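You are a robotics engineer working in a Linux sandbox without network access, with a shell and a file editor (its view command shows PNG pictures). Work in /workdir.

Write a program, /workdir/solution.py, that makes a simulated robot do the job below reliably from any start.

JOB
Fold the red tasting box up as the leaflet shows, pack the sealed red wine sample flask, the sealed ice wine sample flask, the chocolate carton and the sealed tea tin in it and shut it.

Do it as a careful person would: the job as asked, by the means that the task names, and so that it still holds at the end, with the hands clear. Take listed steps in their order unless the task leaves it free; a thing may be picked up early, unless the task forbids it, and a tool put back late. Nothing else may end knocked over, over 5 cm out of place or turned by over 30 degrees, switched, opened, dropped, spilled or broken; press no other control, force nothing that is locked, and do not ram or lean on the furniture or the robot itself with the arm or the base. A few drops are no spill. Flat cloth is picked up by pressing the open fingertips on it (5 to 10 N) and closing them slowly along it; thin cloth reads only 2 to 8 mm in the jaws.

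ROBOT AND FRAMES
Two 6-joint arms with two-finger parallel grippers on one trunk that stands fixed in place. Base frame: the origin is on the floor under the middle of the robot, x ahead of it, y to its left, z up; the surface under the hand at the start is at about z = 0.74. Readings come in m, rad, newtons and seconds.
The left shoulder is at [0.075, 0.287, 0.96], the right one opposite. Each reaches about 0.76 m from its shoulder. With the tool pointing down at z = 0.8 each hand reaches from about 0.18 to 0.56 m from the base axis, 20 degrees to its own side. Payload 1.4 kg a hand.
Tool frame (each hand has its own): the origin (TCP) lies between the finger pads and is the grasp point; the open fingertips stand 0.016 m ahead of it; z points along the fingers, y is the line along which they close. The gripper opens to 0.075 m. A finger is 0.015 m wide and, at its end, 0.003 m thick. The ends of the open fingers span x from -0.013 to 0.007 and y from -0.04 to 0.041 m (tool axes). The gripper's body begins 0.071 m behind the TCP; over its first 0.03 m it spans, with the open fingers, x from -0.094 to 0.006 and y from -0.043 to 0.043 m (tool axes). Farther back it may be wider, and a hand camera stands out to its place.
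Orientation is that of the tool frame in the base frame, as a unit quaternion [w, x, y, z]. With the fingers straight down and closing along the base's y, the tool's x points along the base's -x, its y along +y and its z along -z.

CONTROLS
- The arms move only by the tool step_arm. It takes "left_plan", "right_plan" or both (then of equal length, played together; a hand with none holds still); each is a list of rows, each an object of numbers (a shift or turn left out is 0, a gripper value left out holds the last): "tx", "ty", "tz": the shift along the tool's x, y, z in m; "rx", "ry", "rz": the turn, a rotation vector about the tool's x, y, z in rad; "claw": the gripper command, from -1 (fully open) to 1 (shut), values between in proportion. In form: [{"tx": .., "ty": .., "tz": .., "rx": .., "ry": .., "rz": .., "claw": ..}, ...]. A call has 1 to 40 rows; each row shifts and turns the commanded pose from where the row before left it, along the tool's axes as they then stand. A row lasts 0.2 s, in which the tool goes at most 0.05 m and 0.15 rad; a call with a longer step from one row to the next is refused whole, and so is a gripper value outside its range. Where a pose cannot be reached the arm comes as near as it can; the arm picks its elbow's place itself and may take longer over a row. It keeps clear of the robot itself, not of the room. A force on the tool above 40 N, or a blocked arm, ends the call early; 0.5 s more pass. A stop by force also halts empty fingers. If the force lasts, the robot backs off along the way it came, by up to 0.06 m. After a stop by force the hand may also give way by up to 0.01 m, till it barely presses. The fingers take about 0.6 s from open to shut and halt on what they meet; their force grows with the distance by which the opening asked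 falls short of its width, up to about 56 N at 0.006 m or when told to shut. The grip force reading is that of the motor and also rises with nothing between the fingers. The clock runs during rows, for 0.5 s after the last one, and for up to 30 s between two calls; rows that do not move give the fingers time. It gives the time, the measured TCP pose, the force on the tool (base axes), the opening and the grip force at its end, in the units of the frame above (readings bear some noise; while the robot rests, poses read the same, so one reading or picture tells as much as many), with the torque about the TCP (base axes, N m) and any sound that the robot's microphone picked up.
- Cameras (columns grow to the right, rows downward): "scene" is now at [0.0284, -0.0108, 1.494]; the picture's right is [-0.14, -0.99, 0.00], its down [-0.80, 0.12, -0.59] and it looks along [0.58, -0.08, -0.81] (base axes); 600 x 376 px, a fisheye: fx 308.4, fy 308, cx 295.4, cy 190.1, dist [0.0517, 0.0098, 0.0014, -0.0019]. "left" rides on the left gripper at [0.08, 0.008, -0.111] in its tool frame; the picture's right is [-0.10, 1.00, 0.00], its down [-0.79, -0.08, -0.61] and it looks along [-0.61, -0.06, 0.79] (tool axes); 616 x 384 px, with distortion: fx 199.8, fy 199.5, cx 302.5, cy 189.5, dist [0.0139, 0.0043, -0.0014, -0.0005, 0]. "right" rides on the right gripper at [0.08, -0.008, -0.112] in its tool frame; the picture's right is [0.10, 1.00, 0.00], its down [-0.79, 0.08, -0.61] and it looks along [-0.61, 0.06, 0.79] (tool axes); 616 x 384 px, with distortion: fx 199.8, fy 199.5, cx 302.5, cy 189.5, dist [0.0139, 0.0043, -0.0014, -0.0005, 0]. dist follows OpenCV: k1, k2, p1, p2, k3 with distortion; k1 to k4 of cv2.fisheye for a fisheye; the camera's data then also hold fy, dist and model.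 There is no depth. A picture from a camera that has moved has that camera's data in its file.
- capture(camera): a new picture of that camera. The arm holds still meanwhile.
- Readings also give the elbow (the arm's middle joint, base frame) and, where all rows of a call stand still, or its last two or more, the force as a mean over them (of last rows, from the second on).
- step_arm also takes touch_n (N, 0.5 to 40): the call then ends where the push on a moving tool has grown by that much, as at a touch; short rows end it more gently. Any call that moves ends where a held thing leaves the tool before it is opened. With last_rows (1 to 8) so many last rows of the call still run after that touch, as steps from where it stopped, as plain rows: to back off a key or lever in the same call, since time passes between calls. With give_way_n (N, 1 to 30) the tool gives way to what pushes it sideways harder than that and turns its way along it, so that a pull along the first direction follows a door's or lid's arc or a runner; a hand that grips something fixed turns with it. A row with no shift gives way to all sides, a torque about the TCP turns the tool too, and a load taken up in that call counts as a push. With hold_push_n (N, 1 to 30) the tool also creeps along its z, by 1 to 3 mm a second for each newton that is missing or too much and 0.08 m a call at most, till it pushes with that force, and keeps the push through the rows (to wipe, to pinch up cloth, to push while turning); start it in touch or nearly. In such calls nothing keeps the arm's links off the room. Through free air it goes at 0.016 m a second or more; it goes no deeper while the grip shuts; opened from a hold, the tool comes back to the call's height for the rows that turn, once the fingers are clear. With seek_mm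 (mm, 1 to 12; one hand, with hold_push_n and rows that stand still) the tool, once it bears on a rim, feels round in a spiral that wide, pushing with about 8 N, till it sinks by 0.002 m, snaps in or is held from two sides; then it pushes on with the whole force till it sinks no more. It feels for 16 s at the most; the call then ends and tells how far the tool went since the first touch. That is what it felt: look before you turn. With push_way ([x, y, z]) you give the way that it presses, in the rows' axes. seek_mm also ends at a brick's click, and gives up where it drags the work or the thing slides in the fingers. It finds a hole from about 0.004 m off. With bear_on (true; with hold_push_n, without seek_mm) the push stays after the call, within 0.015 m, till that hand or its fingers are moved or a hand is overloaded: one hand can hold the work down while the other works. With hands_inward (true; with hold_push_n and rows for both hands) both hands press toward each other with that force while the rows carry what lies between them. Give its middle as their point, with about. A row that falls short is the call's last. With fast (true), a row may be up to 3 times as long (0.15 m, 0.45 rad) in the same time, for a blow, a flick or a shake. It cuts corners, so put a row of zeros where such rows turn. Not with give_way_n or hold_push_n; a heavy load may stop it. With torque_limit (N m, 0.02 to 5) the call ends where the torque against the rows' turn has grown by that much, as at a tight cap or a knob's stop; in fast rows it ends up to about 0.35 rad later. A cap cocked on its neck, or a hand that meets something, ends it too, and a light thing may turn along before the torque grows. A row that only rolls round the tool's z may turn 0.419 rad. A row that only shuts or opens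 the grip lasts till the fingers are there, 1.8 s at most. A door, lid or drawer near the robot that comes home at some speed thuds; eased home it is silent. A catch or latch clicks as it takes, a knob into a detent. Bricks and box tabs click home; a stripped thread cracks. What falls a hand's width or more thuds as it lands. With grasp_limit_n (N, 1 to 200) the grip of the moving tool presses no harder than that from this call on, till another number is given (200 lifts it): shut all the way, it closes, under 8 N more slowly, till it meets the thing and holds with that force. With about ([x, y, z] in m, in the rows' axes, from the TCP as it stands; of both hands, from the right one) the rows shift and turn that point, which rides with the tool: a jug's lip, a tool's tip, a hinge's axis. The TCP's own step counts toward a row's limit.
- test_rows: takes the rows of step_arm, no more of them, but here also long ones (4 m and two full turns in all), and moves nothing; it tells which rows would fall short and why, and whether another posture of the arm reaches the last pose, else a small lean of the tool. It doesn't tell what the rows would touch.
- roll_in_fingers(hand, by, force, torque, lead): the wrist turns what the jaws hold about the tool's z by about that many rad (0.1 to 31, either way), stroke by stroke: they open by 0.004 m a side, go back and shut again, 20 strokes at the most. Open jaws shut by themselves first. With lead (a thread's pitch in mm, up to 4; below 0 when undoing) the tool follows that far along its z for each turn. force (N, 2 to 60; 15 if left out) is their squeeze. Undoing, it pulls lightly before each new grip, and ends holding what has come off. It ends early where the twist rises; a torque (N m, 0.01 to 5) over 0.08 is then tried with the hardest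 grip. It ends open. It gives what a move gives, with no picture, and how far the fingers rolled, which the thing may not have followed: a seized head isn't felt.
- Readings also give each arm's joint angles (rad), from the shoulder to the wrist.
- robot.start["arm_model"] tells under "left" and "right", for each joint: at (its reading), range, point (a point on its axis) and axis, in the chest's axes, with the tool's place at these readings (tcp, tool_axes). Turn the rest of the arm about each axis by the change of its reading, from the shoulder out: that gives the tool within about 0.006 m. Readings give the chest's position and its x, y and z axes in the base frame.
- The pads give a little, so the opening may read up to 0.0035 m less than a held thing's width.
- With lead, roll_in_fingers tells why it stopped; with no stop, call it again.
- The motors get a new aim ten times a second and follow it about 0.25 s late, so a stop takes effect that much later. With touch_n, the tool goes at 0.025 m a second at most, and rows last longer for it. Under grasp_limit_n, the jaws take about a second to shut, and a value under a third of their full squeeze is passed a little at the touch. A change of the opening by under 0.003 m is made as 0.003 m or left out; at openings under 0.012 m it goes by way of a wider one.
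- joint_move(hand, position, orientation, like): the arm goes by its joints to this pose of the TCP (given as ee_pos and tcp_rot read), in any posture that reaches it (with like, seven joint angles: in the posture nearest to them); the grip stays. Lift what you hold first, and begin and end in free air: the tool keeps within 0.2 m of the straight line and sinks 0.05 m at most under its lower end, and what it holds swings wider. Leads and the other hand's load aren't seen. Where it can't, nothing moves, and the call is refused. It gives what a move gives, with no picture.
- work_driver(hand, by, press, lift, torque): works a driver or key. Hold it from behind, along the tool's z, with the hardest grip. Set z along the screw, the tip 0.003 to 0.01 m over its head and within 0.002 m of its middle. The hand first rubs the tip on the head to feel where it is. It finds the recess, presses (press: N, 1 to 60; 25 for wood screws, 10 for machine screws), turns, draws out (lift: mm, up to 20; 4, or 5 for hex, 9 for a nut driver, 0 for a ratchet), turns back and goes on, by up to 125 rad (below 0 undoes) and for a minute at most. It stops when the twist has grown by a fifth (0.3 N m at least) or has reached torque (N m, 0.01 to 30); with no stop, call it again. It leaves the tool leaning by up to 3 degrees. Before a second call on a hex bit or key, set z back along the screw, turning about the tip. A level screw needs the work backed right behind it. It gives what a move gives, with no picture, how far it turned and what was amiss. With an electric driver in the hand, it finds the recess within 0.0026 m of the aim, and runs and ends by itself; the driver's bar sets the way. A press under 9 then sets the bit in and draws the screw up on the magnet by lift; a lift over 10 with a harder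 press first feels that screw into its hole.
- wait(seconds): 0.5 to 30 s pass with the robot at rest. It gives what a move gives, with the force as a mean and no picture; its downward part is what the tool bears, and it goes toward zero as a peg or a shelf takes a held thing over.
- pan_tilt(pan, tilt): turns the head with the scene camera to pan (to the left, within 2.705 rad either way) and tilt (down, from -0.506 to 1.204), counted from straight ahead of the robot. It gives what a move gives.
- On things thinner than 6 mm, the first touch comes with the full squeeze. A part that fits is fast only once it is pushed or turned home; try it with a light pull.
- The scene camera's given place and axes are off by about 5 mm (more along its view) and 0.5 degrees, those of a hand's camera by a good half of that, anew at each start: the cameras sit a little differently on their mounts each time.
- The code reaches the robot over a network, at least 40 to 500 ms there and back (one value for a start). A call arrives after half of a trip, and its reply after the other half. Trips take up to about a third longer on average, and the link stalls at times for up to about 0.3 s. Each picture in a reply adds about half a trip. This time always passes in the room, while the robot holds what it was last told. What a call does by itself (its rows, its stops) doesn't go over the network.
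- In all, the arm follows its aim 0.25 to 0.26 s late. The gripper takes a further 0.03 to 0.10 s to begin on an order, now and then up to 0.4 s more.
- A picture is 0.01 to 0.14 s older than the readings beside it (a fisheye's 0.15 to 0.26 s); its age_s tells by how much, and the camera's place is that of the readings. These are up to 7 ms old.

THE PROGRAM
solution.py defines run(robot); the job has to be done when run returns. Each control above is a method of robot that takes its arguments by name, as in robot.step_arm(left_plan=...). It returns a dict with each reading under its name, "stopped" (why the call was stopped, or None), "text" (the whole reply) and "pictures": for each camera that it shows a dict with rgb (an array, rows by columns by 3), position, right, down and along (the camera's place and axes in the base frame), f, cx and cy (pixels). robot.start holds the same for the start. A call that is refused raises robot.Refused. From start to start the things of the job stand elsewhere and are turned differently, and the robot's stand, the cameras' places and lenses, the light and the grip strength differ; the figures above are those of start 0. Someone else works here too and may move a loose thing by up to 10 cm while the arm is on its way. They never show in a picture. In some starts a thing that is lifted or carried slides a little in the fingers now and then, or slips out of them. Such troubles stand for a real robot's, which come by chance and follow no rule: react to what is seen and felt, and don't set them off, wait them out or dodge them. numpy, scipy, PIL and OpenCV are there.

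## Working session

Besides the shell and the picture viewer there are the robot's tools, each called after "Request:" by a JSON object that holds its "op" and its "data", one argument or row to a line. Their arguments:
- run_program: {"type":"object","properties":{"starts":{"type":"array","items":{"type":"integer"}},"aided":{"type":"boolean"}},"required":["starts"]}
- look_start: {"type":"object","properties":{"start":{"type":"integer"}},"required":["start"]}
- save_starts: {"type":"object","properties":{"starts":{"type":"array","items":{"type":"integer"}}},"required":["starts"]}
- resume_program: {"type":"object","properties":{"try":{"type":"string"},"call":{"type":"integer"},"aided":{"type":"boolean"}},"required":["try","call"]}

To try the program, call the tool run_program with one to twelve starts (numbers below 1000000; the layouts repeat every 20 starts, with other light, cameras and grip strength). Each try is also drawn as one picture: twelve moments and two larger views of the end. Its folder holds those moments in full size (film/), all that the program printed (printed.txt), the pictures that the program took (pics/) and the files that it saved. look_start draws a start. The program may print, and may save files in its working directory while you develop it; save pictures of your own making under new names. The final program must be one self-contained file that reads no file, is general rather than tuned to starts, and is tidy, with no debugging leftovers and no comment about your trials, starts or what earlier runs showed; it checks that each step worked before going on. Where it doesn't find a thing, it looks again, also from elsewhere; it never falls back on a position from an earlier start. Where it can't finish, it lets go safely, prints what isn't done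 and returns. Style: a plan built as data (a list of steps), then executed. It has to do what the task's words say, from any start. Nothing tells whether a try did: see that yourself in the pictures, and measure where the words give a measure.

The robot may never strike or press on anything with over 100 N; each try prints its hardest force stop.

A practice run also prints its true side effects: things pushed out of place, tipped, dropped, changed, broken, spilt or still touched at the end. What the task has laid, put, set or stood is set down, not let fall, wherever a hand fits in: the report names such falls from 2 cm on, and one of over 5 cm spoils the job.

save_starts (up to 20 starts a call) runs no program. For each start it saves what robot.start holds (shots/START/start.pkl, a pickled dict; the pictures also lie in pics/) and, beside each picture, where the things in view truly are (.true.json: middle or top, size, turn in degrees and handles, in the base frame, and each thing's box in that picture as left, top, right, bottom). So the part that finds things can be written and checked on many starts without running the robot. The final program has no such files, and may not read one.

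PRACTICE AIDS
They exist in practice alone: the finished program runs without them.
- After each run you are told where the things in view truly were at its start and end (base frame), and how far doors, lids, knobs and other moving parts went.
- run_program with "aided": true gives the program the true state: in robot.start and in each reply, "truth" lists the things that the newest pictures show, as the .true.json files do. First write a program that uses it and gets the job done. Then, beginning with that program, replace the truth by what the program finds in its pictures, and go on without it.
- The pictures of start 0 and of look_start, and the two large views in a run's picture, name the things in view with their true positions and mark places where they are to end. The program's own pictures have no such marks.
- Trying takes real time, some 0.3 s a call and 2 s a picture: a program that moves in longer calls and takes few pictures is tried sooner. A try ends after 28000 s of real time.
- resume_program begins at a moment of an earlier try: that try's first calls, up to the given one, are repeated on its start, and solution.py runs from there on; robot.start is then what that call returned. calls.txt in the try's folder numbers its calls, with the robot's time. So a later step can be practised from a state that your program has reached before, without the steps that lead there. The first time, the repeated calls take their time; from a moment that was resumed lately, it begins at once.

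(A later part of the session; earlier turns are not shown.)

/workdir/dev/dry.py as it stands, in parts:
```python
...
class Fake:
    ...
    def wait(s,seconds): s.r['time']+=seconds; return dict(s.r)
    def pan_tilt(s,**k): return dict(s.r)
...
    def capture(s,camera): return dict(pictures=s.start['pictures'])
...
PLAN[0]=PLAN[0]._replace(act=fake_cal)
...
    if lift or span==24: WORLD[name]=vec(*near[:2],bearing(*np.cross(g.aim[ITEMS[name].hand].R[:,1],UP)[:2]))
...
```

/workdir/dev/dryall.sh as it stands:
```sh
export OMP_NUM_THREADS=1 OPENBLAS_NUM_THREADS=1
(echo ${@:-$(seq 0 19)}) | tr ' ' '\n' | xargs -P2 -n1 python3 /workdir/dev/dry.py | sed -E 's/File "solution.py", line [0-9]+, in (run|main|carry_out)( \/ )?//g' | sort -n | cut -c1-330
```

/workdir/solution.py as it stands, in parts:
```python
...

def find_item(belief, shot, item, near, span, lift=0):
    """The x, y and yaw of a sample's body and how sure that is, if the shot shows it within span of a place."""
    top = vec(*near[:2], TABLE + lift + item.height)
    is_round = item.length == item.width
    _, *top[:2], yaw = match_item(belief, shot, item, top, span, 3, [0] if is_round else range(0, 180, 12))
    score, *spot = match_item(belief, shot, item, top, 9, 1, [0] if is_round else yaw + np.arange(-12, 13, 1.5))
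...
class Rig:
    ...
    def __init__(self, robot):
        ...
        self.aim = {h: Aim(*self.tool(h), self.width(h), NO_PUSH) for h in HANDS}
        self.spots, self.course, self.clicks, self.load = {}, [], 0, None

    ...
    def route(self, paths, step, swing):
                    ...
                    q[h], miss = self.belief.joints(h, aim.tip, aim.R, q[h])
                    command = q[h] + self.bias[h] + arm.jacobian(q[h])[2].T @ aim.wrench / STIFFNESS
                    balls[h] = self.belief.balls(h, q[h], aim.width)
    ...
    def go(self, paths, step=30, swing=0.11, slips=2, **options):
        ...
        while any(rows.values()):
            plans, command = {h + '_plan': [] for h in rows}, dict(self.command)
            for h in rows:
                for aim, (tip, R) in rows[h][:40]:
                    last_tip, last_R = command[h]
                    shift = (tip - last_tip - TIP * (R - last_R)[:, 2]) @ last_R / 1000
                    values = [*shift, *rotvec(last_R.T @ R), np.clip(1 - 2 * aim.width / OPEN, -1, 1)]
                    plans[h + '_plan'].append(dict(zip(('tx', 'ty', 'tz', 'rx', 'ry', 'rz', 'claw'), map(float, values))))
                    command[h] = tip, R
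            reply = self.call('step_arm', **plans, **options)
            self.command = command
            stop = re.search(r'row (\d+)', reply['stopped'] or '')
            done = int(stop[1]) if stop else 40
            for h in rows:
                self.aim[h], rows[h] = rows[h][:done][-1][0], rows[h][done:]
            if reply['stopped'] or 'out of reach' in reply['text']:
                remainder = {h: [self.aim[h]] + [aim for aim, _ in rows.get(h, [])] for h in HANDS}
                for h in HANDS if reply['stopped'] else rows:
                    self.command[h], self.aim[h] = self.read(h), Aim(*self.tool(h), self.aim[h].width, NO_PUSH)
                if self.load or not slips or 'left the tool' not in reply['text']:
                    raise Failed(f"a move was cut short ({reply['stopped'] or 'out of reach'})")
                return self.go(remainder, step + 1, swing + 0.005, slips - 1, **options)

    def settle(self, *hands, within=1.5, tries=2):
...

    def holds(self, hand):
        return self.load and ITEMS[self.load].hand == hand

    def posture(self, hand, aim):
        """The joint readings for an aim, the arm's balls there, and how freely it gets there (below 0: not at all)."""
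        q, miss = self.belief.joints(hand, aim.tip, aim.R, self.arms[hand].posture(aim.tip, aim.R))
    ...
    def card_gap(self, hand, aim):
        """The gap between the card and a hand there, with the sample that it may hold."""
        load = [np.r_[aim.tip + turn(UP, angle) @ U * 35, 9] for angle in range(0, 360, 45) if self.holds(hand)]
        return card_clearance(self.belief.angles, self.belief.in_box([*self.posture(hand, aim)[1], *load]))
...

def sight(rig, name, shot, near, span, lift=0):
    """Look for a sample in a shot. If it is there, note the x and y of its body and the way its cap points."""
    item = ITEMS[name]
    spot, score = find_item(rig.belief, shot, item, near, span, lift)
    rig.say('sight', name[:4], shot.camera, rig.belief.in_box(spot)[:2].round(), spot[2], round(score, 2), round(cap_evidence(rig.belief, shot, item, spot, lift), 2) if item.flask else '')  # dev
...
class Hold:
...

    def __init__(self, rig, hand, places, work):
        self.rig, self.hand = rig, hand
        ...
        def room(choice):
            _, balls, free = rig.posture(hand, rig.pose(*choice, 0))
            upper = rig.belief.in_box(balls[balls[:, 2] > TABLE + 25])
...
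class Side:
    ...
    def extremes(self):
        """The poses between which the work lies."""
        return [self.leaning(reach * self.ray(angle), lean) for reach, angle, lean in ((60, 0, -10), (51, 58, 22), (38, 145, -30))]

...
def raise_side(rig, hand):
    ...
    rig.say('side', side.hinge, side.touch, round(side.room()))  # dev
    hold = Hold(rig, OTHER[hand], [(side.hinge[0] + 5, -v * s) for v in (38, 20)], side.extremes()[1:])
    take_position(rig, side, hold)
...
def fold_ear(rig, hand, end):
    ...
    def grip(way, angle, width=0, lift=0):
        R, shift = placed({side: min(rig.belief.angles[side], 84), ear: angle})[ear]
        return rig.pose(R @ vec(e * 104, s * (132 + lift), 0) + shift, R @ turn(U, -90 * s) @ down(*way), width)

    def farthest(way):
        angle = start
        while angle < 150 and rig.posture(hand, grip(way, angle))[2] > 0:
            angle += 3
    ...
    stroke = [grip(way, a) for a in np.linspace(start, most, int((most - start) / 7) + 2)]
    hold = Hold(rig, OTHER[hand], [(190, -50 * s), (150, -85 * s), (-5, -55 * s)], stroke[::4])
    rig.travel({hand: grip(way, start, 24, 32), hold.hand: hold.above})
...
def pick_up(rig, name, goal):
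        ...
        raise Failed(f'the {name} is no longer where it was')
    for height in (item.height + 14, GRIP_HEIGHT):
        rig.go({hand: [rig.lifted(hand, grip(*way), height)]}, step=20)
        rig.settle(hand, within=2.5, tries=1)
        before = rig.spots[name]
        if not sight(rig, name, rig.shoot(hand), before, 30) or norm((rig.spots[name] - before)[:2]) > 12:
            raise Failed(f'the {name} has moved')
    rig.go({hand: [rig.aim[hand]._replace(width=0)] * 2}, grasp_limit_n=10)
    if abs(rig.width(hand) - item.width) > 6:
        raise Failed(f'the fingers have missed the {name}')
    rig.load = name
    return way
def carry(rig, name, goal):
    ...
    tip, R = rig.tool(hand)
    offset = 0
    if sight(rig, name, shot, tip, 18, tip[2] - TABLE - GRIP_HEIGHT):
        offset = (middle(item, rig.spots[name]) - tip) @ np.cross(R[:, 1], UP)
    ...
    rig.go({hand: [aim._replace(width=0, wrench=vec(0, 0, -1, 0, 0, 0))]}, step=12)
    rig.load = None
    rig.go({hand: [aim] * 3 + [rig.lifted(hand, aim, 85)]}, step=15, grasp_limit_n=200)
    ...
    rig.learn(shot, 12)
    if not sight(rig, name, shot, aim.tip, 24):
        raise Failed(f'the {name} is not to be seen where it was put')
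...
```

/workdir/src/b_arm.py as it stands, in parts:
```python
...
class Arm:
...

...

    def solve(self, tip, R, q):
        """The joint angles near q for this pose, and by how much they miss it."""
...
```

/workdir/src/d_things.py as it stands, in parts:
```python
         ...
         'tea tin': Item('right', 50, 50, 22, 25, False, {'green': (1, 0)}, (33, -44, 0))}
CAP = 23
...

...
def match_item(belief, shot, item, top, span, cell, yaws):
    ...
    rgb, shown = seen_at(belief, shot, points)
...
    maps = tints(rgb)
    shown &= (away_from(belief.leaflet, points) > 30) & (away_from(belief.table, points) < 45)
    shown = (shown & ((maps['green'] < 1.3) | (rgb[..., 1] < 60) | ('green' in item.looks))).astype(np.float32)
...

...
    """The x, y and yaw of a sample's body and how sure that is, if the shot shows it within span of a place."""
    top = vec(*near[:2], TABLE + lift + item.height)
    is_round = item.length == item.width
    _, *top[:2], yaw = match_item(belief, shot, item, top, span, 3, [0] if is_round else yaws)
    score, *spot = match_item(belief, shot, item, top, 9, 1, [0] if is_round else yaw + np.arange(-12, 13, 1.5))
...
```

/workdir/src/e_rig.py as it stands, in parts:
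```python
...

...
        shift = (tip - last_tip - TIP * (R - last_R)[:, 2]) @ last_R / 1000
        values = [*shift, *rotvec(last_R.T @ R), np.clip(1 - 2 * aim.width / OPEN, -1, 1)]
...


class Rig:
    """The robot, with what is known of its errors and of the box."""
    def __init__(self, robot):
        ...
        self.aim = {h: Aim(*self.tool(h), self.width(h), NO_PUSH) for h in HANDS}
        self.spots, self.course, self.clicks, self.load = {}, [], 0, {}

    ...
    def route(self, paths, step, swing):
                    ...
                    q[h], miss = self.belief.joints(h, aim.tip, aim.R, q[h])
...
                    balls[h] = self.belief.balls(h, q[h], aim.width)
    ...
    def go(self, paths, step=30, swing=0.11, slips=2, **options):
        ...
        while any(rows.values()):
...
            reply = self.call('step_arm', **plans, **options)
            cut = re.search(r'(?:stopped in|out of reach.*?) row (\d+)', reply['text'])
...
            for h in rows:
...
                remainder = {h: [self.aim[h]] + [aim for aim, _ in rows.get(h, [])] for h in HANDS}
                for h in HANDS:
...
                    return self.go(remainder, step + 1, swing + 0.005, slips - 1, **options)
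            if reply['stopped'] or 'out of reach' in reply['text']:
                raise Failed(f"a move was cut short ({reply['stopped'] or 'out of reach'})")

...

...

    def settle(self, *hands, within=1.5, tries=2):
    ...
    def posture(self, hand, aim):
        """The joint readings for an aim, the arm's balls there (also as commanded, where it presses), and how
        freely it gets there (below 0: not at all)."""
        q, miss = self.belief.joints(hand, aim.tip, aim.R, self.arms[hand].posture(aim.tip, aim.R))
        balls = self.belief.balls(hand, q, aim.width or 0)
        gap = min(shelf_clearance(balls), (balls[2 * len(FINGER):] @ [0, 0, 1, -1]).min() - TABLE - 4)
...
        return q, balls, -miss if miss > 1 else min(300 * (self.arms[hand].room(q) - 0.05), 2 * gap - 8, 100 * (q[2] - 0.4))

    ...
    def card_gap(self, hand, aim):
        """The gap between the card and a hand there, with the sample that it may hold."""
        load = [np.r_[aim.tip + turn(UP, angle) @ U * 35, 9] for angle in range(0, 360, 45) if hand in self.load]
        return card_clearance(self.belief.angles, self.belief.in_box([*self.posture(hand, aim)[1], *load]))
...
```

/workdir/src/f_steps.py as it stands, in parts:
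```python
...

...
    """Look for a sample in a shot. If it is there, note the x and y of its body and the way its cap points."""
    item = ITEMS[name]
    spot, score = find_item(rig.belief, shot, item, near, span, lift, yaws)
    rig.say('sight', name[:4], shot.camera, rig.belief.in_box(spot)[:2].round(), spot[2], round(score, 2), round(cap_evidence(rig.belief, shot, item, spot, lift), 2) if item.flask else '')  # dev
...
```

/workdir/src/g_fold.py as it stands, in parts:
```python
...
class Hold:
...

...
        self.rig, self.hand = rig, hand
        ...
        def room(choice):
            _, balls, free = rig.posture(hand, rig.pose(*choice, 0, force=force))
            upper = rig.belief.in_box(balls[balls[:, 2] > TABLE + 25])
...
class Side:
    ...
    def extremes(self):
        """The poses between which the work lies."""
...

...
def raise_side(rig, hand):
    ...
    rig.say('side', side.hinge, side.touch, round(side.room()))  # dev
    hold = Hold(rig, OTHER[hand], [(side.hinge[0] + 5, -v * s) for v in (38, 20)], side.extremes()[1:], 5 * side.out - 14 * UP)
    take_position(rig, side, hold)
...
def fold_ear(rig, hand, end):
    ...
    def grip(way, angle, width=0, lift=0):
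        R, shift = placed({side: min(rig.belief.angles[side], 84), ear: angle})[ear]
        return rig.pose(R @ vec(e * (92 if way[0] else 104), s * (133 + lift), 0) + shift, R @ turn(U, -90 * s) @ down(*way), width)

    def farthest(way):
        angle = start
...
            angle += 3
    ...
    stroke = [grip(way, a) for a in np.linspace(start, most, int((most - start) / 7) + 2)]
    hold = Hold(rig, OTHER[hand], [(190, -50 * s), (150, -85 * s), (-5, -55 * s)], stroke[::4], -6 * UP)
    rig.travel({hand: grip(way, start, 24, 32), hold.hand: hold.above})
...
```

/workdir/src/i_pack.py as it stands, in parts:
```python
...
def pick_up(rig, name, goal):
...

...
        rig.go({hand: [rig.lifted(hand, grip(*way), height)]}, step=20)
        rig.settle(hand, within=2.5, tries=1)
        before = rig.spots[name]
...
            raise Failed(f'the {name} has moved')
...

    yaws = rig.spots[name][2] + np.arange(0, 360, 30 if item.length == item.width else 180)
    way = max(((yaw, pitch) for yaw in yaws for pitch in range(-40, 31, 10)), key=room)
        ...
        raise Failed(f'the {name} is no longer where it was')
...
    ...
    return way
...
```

```bash
cd /workdir; python3 - <<'EOF'
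exec(open('dev/ed.py').read())
# ears
sub('g_fold',"vec(e * 104, s * (132 + lift), 0)","vec(e * (92 if way[0] else 104), s * (133 + lift), 0)")
sub('g_fold',"while angle < 150 and rig.posture(hand, grip(way, angle))[2] > 0:","while angle < 150 and rig.posture(hand, grip(way, angle, 28 * (angle == start)))[2] > 0:")
# out of reach
sub('e_rig','''            plans, command = {h + '_plan': [] for h in rows}, dict(self.command)
            for h in rows:
                for aim, (tip, R) in rows[h][:40]:
                    last_tip, last_R = command[h]
                    shift = (tip - last_tip - TIP * (R - last_R)[:, 2]) @ last_R / 1000
                    values = [*shift, *rotvec(last_R.T @ R), np.clip(1 - 2 * aim.width / OPEN, -1, 1)]
                    plans[h + '_plan'].append(dict(zip(('tx', 'ty', 'tz', 'rx', 'ry', 'rz', 'claw'), map(float, values))))
                    command[h] = tip, R
            reply = self.call('step_arm', **plans, **options)
            self.command = command
            stop = re.search(r'row (\\d+)', reply['stopped'] or '')
            done = int(stop[1]) if stop else 40
            for h in rows:
                self.aim[h], rows[h] = rows[h][:done][-1][0], rows[h][done:]
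            if reply['stopped'] or 'out of reach' in reply['text']:
                remainder = {h: [self.aim[h]] + [aim for aim, _ in rows.get(h, [])] for h in HANDS}
                for h in HANDS if reply['stopped'] else rows:
                    self.command[h], self.aim[h] = self.read(h), Aim(*self.tool(h), self.aim[h].width, NO_PUSH)
                if self.load or not slips or 'left the tool' not in reply['text']:
                    raise Failed(f"a move was cut short ({reply['stopped'] or 'out of reach'})")
                return self.go(remainder, step + 1, swing + 0.005, slips - 1, **options)
''','''            plans = {h + '_plan': list(as_steps(self.command[h], rows[h][:40])) for h in rows}
            reply = self.call('step_arm', **plans, **options)
            cut = re.search(r'(?:stopped in|out of reach.*?) row (\\d+)', reply['text'])
            done = int(cut[1]) if cut else 40
            for h in rows:
                (self.aim[h], self.command[h]), rows[h] = rows[h][:done][-1], rows[h][done:]
            if reply['stopped']:
                remainder = {h: [self.aim[h]] + [aim for aim, _ in rows.get(h, [])] for h in HANDS}
                for h in HANDS:
                    self.start_anew(h)
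                if slips and not self.load and 'left the tool' in reply['stopped']:
                    return self.go(remainder, step + 1, swing + 0.005, slips - 1, **options)
            if reply['stopped'] or 'out of reach' in reply['text']:
                raise Failed(f"a move was cut short ({reply['stopped'] or 'out of reach'})")

    def start_anew(self, hand):
        """The robot has taken the hand's present pose for its command."""
        self.command[hand], self.aim[hand] = self.read(hand), Aim(*self.tool(hand), self.aim[hand].width, NO_PUSH)

    def pin(self, hand):
        """Give the robot the hand's command outright, in case a row that fell short has left it elsewhere."""
        tip, R = self.command[hand]
        self.call('joint_move', hand=hand, position=list((tip - TIP * R[:, 2]) / 1000),
                  orientation=list(np.roll(Rotation.from_matrix(R).as_quat(), 1)), like=self.reply[hand + '_joint angles'])
''')
sub('e_rig','''class Rig:''','''def as_steps(command, rows):
    """Aims and their commands as rows of step_arm, each a step from the command before."""
    for aim, (tip, R) in rows:
        (last_tip, last_R), command = command, (tip, R)
        shift = (tip - last_tip - TIP * (R - last_R)[:, 2]) @ last_R / 1000
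        values = [*shift, *rotvec(last_R.T @ R), np.clip(1 - 2 * aim.width / OPEN, -1, 1)]
        yield dict(zip(('tx', 'ty', 'tz', 'rx', 'ry', 'rz', 'claw'), map(float, values)))


class Rig:''')
sub('e_rig',"command = q[h] + self.bias[h] + arm.jacobian(q[h])[2].T @ aim.wrench / STIFFNESS","command = arm.pressing(q[h], aim.wrench) + self.bias[h]")
sub('b_arm','''    def solve(self, tip, R, q):''','''    def pressing(self, q, wrench):
        """The command under which the soft joints, held at q, press with this force and torque."""
        return q + self.jacobian(q)[2].T @ wrench / STIFFNESS

    def solve(self, tip, R, q):''')
sub('e_rig','''        gap = min(shelf_clearance(balls), (balls[2 * len(FINGER):] @ [0, 0, 1, -1]).min() - TABLE - 4)
''','''        gap = min(shelf_clearance(balls), (balls[2 * len(FINGER):] @ [0, 0, 1, -1]).min() - TABLE - 4)
        if aim.wrench.any():
            balls = np.vstack([balls, self.belief.balls(hand, self.arms[hand].pressing(q, aim.wrench), 0)[2 * len(FINGER):]])
''')
sub('e_rig','''the arm's balls there, and how freely it gets there (below 0: not at all)."""''','''the arm's balls there (also as commanded, where it presses), and how
        freely it gets there (below 0: not at all)."""''')
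sub('g_fold',"def __init__(self, rig, hand, places, work):","def __init__(self, rig, hand, places, work, force):")
sub('g_fold',"rig.posture(hand, rig.pose(*choice, 0))","rig.posture(hand, rig.pose(*choice, 0, force=force))")
sub('g_fold',"side.extremes()[1:])","side.extremes()[1:], 5 * side.out - 14 * UP)")
sub('g_fold',"stroke[::4])","stroke[::4], -6 * UP)")
sub('g_fold',"return [self.leaning(reach * self.ray(angle), lean) for reach, angle, lean in ((60, 0, -10), (51, 58, 22), (38, 145, -30))]",
"return [self.leaning(reach * self.ray(angle), lean, -push * self.ray(angle - 15))\n                for reach, angle, lean, push in ((60, 0, -10, 0), (51, 52, 22, 9), (38, 145, -30, 0))]")
# samples
sub('e_rig',"return self.load and ITEMS[self.load].hand == hand","return hand in self.load")
sub('e_rig',"{}, [], 0, None","{}, [], 0, {}")
s=open('src/e_rig.py').read().replace("""    def holds(self, hand):
        return hand in self.load

""","").replace("if self.holds(hand)]","if hand in self.load]"); open('src/e_rig.py','w').write(s)
sub('i_pack',"rig.load = name","rig.load = {hand: rig.aim[hand]}")
sub('i_pack',"rig.load = None","rig.load = {}")
sub('d_things','''    maps = tints(rgb)
''','''    if not item.flask:
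        rgb[(rgb[..., 1] < 0.42 * rgb[..., 0]) & (rgb[..., 0] > 20)] = LIT_CARD
    maps = tints(rgb)
''')
sub('d_things',"CAP = 23\n","CAP = 23\nLIT_CARD = (150, 60, 50)\n")
sub('d_things','''def find_item(belief, shot, item, near, span, lift=0):
    """The x, y and yaw of a sample's body and how sure that is, if the shot shows it within span of a place."""''',
'''def find_item(belief, shot, item, near, span, lift=0, yaws=ALL_YAWS):
    """The x, y and yaw of a sample's body and how sure that is, if the shot shows it within span of a place."""''')
sub('d_things',"else range(0, 180, 12))","else yaws)")
sub('d_things',"CAP = 23\n","CAP = 23\nALL_YAWS = range(0, 180, 12)\n")
sub('f_steps',"def sight(rig, name, shot, near, span, lift=0):","def sight(rig, name, shot, near, span, lift=0, yaws=ALL_YAWS):")
sub('f_steps',"item, near, span, lift)","item, near, span, lift, yaws)")
sub('dev/dry.py',"def sight(g,name,shot,near,span,lift=0):","def sight(g,name,shot,near,span,lift=0,yaws=0):")
sub('dev/dry.py',"    def pan_tilt(s,**k): return dict(s.r)","    def pan_tilt(s,**k): return dict(s.r)\n    joint_move=pan_tilt")
sub('i_pack','''    for height in (item.height + 14, GRIP_HEIGHT):
        rig.go({hand: [rig.lifted(hand, grip(*way), height)]}, step=20)
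        rig.settle(hand, within=2.5, tries=1)
        before = rig.spots[name]
        if not sight(rig, name, rig.shoot(hand), before, 30) or norm((rig.spots[name] - before)[:2]) > 12:
            raise Failed(f'the {name} has moved')
''','''    if not any(shift_seen_from(item.height + 14) < 7 for _ in range(3)) or shift_seen_from(GRIP_HEIGHT) > 12:
        raise Failed(f'the {name} does not stay in its place')
''')
sub('i_pack','''    yaws = rig.spots[name][2] +''','''    def shift_seen_from(height):
        rig.go({hand: [rig.lifted(hand, grip(*way), height)]}, step=20)
        rig.settle(hand, within=2.5, tries=1)
        before = rig.spots[name]
        if not sight(rig, name, rig.shoot(hand), before, 36):
            raise Failed(f'the {name} has moved')
        return norm((rig.spots[name] - before)[:2])

    yaws = rig.spots[name][2] +''')
sub('i_pack',"tip[2] - TABLE - GRIP_HEIGHT):","tip[2] - TABLE - GRIP_HEIGHT, yaws):")
sub('i_pack',"    offset = 0\n","    offset, yaws = 0, bearing(*R[:2, 1]) + vec(80, 90, 100)\n")
sub('i_pack',"aim.tip, 24):","aim.tip, 24, 0, yaws):")
sub('i_pack','''    carry(rig, name, lambda _, pitch: rig.pose(''','''    if not is_packed(rig, name):
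        carry(rig, name, lambda _, pitch: rig.pose(''')
s=open('src/i_pack.py').read()
a=s.index('def set_aside'); b=s.index('def is_packed')
open('src/i_pack.py','w').write(s[:a]+'''def set_aside(rig, name):
    """Move a sample to a free place near by, out of the way of the folding."""
    locate(rig, name, survey(rig))
    item, spot = ITEMS[name], rig.spots[name]
    others = np.vstack([footprint(ITEMS[other], where) for other, where in rig.spots.items() if other != name])

    def merit(place):
        outline = footprint(item, place)
        room = min(room_beside(rig, outline), -away_from(rig.belief.table, outline).max(), cdist(outline, others).min() - 15)
        return min(room, 25) - norm((place - spot)[:2]) / 30 - (place[2] != spot[2])

    place = max((vec(x, y * SIGN[item.hand], yaw) for x in range(300, 521, 20) for y in range(60, 561, 15)
                 for yaw in (spot[2], 0)), key=merit)
    rig.say('aside', place, round(merit(place)))  # dev
    carry(rig, name, lambda yaw, pitch: Aim(middle(item, place) + GRIP_HEIGHT * UP, down(yaw if place[2] else 0, pitch),
                                            item.width + 20, NO_PUSH))


'''+s[b:])
s=open('src/z_run.py').read()
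a=s.index('def let_go'); b=s.index('def carry_out')
open('src/z_run.py','w').write(s[:a]+'''def let_go(rig):
    """Put back a sample that is still held, stop pressing, open the fingers and lift both hands."""
    for hand, origin in rig.load.items():
        if rig.width(hand) > 15:
            rig.travel({hand: rig.lifted(hand, origin, 40)})
            rig.go({hand: [origin]}, step=12)
    rig.load = {}
    opened = {h: Aim(*rig.tool(h), min(rig.width(h) + 14, OPEN), NO_PUSH) for h in HANDS}
    rig.go({h: [aim] * 3 + [rig.lifted(h, aim, 85)] for h, aim in opened.items()}, step=15, grasp_limit_n=200)
    for hand in HANDS:
        rig.pin(hand)
    rig.show(*HANDS, tag='pinned')  # dev


'''+s[b:])
EOF
cat > dev/t10.py <<'EOF'
exec(open('/workdir/dev/lib.py').read())
g=load('039_start6',253)
for l in logs('039_start6'):
    if l['call'] in (241,244,246,249,253,255,257,260):
        g.belief.x=l['x'].copy(); sh=Shot(*l['shot']); t=[t for t in l['truth'] if 'choc' in t['name']]
        if not t: continue
        c=1000*np.array(t[0]['centre']); spot,sc=find_item(g.belief,sh,ITEMS['chocolate carton'],c,60,max(0,c[2]-752))
        print(l['call'],sh.camera,(spot[:2]-c[:2]).round(),spot[2],t[0]['yaw']+90,round(sc,2))
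EOF
python3 dev/t10.py; python3 dev/t3.py 2>&1 | tail -12 | cut -c1-200; python3 dev/mk.py e9; sh dev/dryall.sh 0 14;  grep -h -E "^(side|hold|aside) " /tmp/dry/{0,14}/out.txt | cut -c1-90
```

```text
244 right [3. 0.] 16.5 196.0 0.72
246 right [3. 0.] 16.5 196.0 0.7
249 right [ 5. -1.] 88.5 -90.0 0.72
253 right [4. 0.] 90.0 -90.0 0.74
255 scene [8. 2.] 90.0 -90.0 0.55
257 right [ 4. -1.] 90.0 -90.0 0.71
260 right [  7. -11.] 91.5 270.0 0.64
100 | 71:1/-0 c21 60:2/-0 c31 60:1/-0 c27 | 79:2/1 c2 75:1/-0 c3 78:0/1 c4 | 75:1/-0 69:2/-0 66:0/1 | 76:5 78:22 77:16
101 | 58:5/2 c22 64:1/2 c30 57:1/0 c24 | 76:2/2 c6 83:2/0 c9 83:2/0 c4 | 77:1/2 74:3/0 76:2/0 | 76:4 76:4 73:1
104 | 70:0/-0 c19 61:1/-0 c28 58:1/-0 c26 | 79:1/-2 c4 | 75:1/-1 76:2/-1 78:2/1 | 78:5
105 | 73:2/0 c22 61:2/0 c29 57:1/0 c27 | 79:2/1 c6 85:2/1 c4 80:2/-1 c5 | 65:2/-0 73:2/-0 54:0/1 | 79:5 80:4 68:1
109 | 70:1/0 c19 53:1/-1 c27 53:0/-1 c27 | 80:1/-0 c2 86:2/-0 c3 86:2/-0 c6 | 76:2/-0 75:2/-0 75:1/-0 | 75:0 79:1 73:2
113 | 57:5/-1 c13 56:1/-1 c27 58:1/-1 c27 | 78:2/1 c3 80:1/1 c6 83:1/1 c7 | 70:5/-0 77:3/-0 72:2/1 | 75:10 81:3 72:3
114 | 61:3/-0 c25 53:3/-0 c25 44:1/-2 c30 | 80:1/0 c2 81:1/0 c4 84:1/0 c7 | 72:3/0 73:1/0 71:1/0 | 78:7 80:3 79:1
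115 | 71:1/-0 c14 61:1/-0 c27 59:2/-0 c19 | 77:1/-2 c7 81:1/-0 c10 81:4/-0 c10 | 74:1/1 72:2/1 62:1/-1 | 74:6 80:1 75:1
117 | 69:0/0 c20 48:2/0 c28 48:1/0 c28 | 77:1/-0 c5 75:1/-0 c8 84:1/-2 c7 | 76:3/-1 73:4/-1 62:1/-1 | 79:1 80:3 77:1
118 | 64:0/1 c21 70:1/1 c28 67:1/1 c28 | 78:1/-2 c1 89:3/-0 c2 84:1/-0 c5 | 76:1/-0 75:1/-0 59:55/3 | 79:6 80:4 77:2
0.05322670936584473
100 left edge 274 leaflet 646; 101 left edge 184 leaflet 818; 104 left edge 275 leaflet 770; 105 left edge 381 leaflet 787; 109 left edge 227 leaflet 706; 113 left edge 230 leaflet 759; 114 left edge 
0 course [298. -33.  14.] [322. -46.   7.] [345. -60.   0.] cost 2.2 gaps [15. 32. 57. 66. 79.] 12 sim s 545
14 course [430. 129. -25.] [432.  50. -12.] [375.   0.   0.] cost 0.0 gaps [ -1.   6.  53.  80. 117.] 138 sim s 534
aside [ 300. -315.  -68.] 24
aside [ 520. -285.  104.] 23
side [   0. -106.    0.] [0. 2. 0.] 25
hold [ 5. 20.  2.] [ 0.54  0.55 -0.64] [-0.2  -0.65 -0.73] 34
side [  0. 106.   0.] [ 0. -2.  0.] 25
hold [  5. -38.   2.] [-0.79 -0.21 -0.57] [ 0.55  0.15 -0.82] 16
hold [150. -85.   2.] [-0.97 -0.23 -0.11] [ 0.    0.42 -0.91] 51
hold [190. -50.   2.] [-0.77  0.28 -0.57] [ 0.54 -0.2  -0.82] 57
hold [190. -50.   2.] [-0.6  -0.72 -0.34] [ 0.22  0.26 -0.94] 53
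hold [150.  85.   2.] [-0.64  0.69 -0.32] [ 0.   -0.42 -0.91] 51
hold [190.  50.   2.] [-0.53  0.63 -0.57] [ 0.37 -0.44 -0.82] 57
hold [190.  50.   2.] [-0.53  0.63 -0.57] [ 0.37 -0.44 -0.82] 57
aside [ 320. -255.  147.] 22
aside [ 440. -240.  -64.] 22
side [   0. -106.    0.] [0. 2. 0.] -7
hold [ 5. 38.  2.] [-0.88 -0.44 -0.17] [ 0.32 -0.29 -0.9 ] 50
side [  0. 106.   0.] [ 0. -2.  0.] 25
hold [  5. -20.   2.] [-0.   -0.82 -0.57] [ 0.    0.57 -0.82] 11
hold [150. -85.   2.] [-0.94  0.31  0.14] [ 0.    0.42 -0.91] 44
hold [190. -50.   2.] [-0.77  0.28 -0.57] [ 0.54 -0.2  -0.82] 47
hold [150. -85.   2.] [-0.94  0.31  0.14] [ 0.    0.42 -0.91] 44
hold [150.  85.   2.] [-0.88 -0.44 -0.17] [ 0.32 -0.29 -0.9 ] 50
hold [190.  50.   2.] [-0.53  0.63 -0.57] [ 0.37 -0.44 -0.82] 57
hold [190.  50.   2.] [-0.53  0.63 -0.57] [ 0.37 -0.44 -0.82] 57
```

```bash
cd /workdir; ls; wc -l src/*.py
```

```text
dev
old
pics
runs
shots
solution.py
src
start0
view
   76 src/a_math.py
  119 src/b_arm.py
  118 src/c_box.py
  271 src/d_see.py
  124 src/d_things.py
  211 src/e_rig.py
  160 src/f_steps.py
  308 src/g_fold.py
  118 src/h_lid.py
  111 src/i_pack.py
   74 src/z_run.py
 1690 total
```

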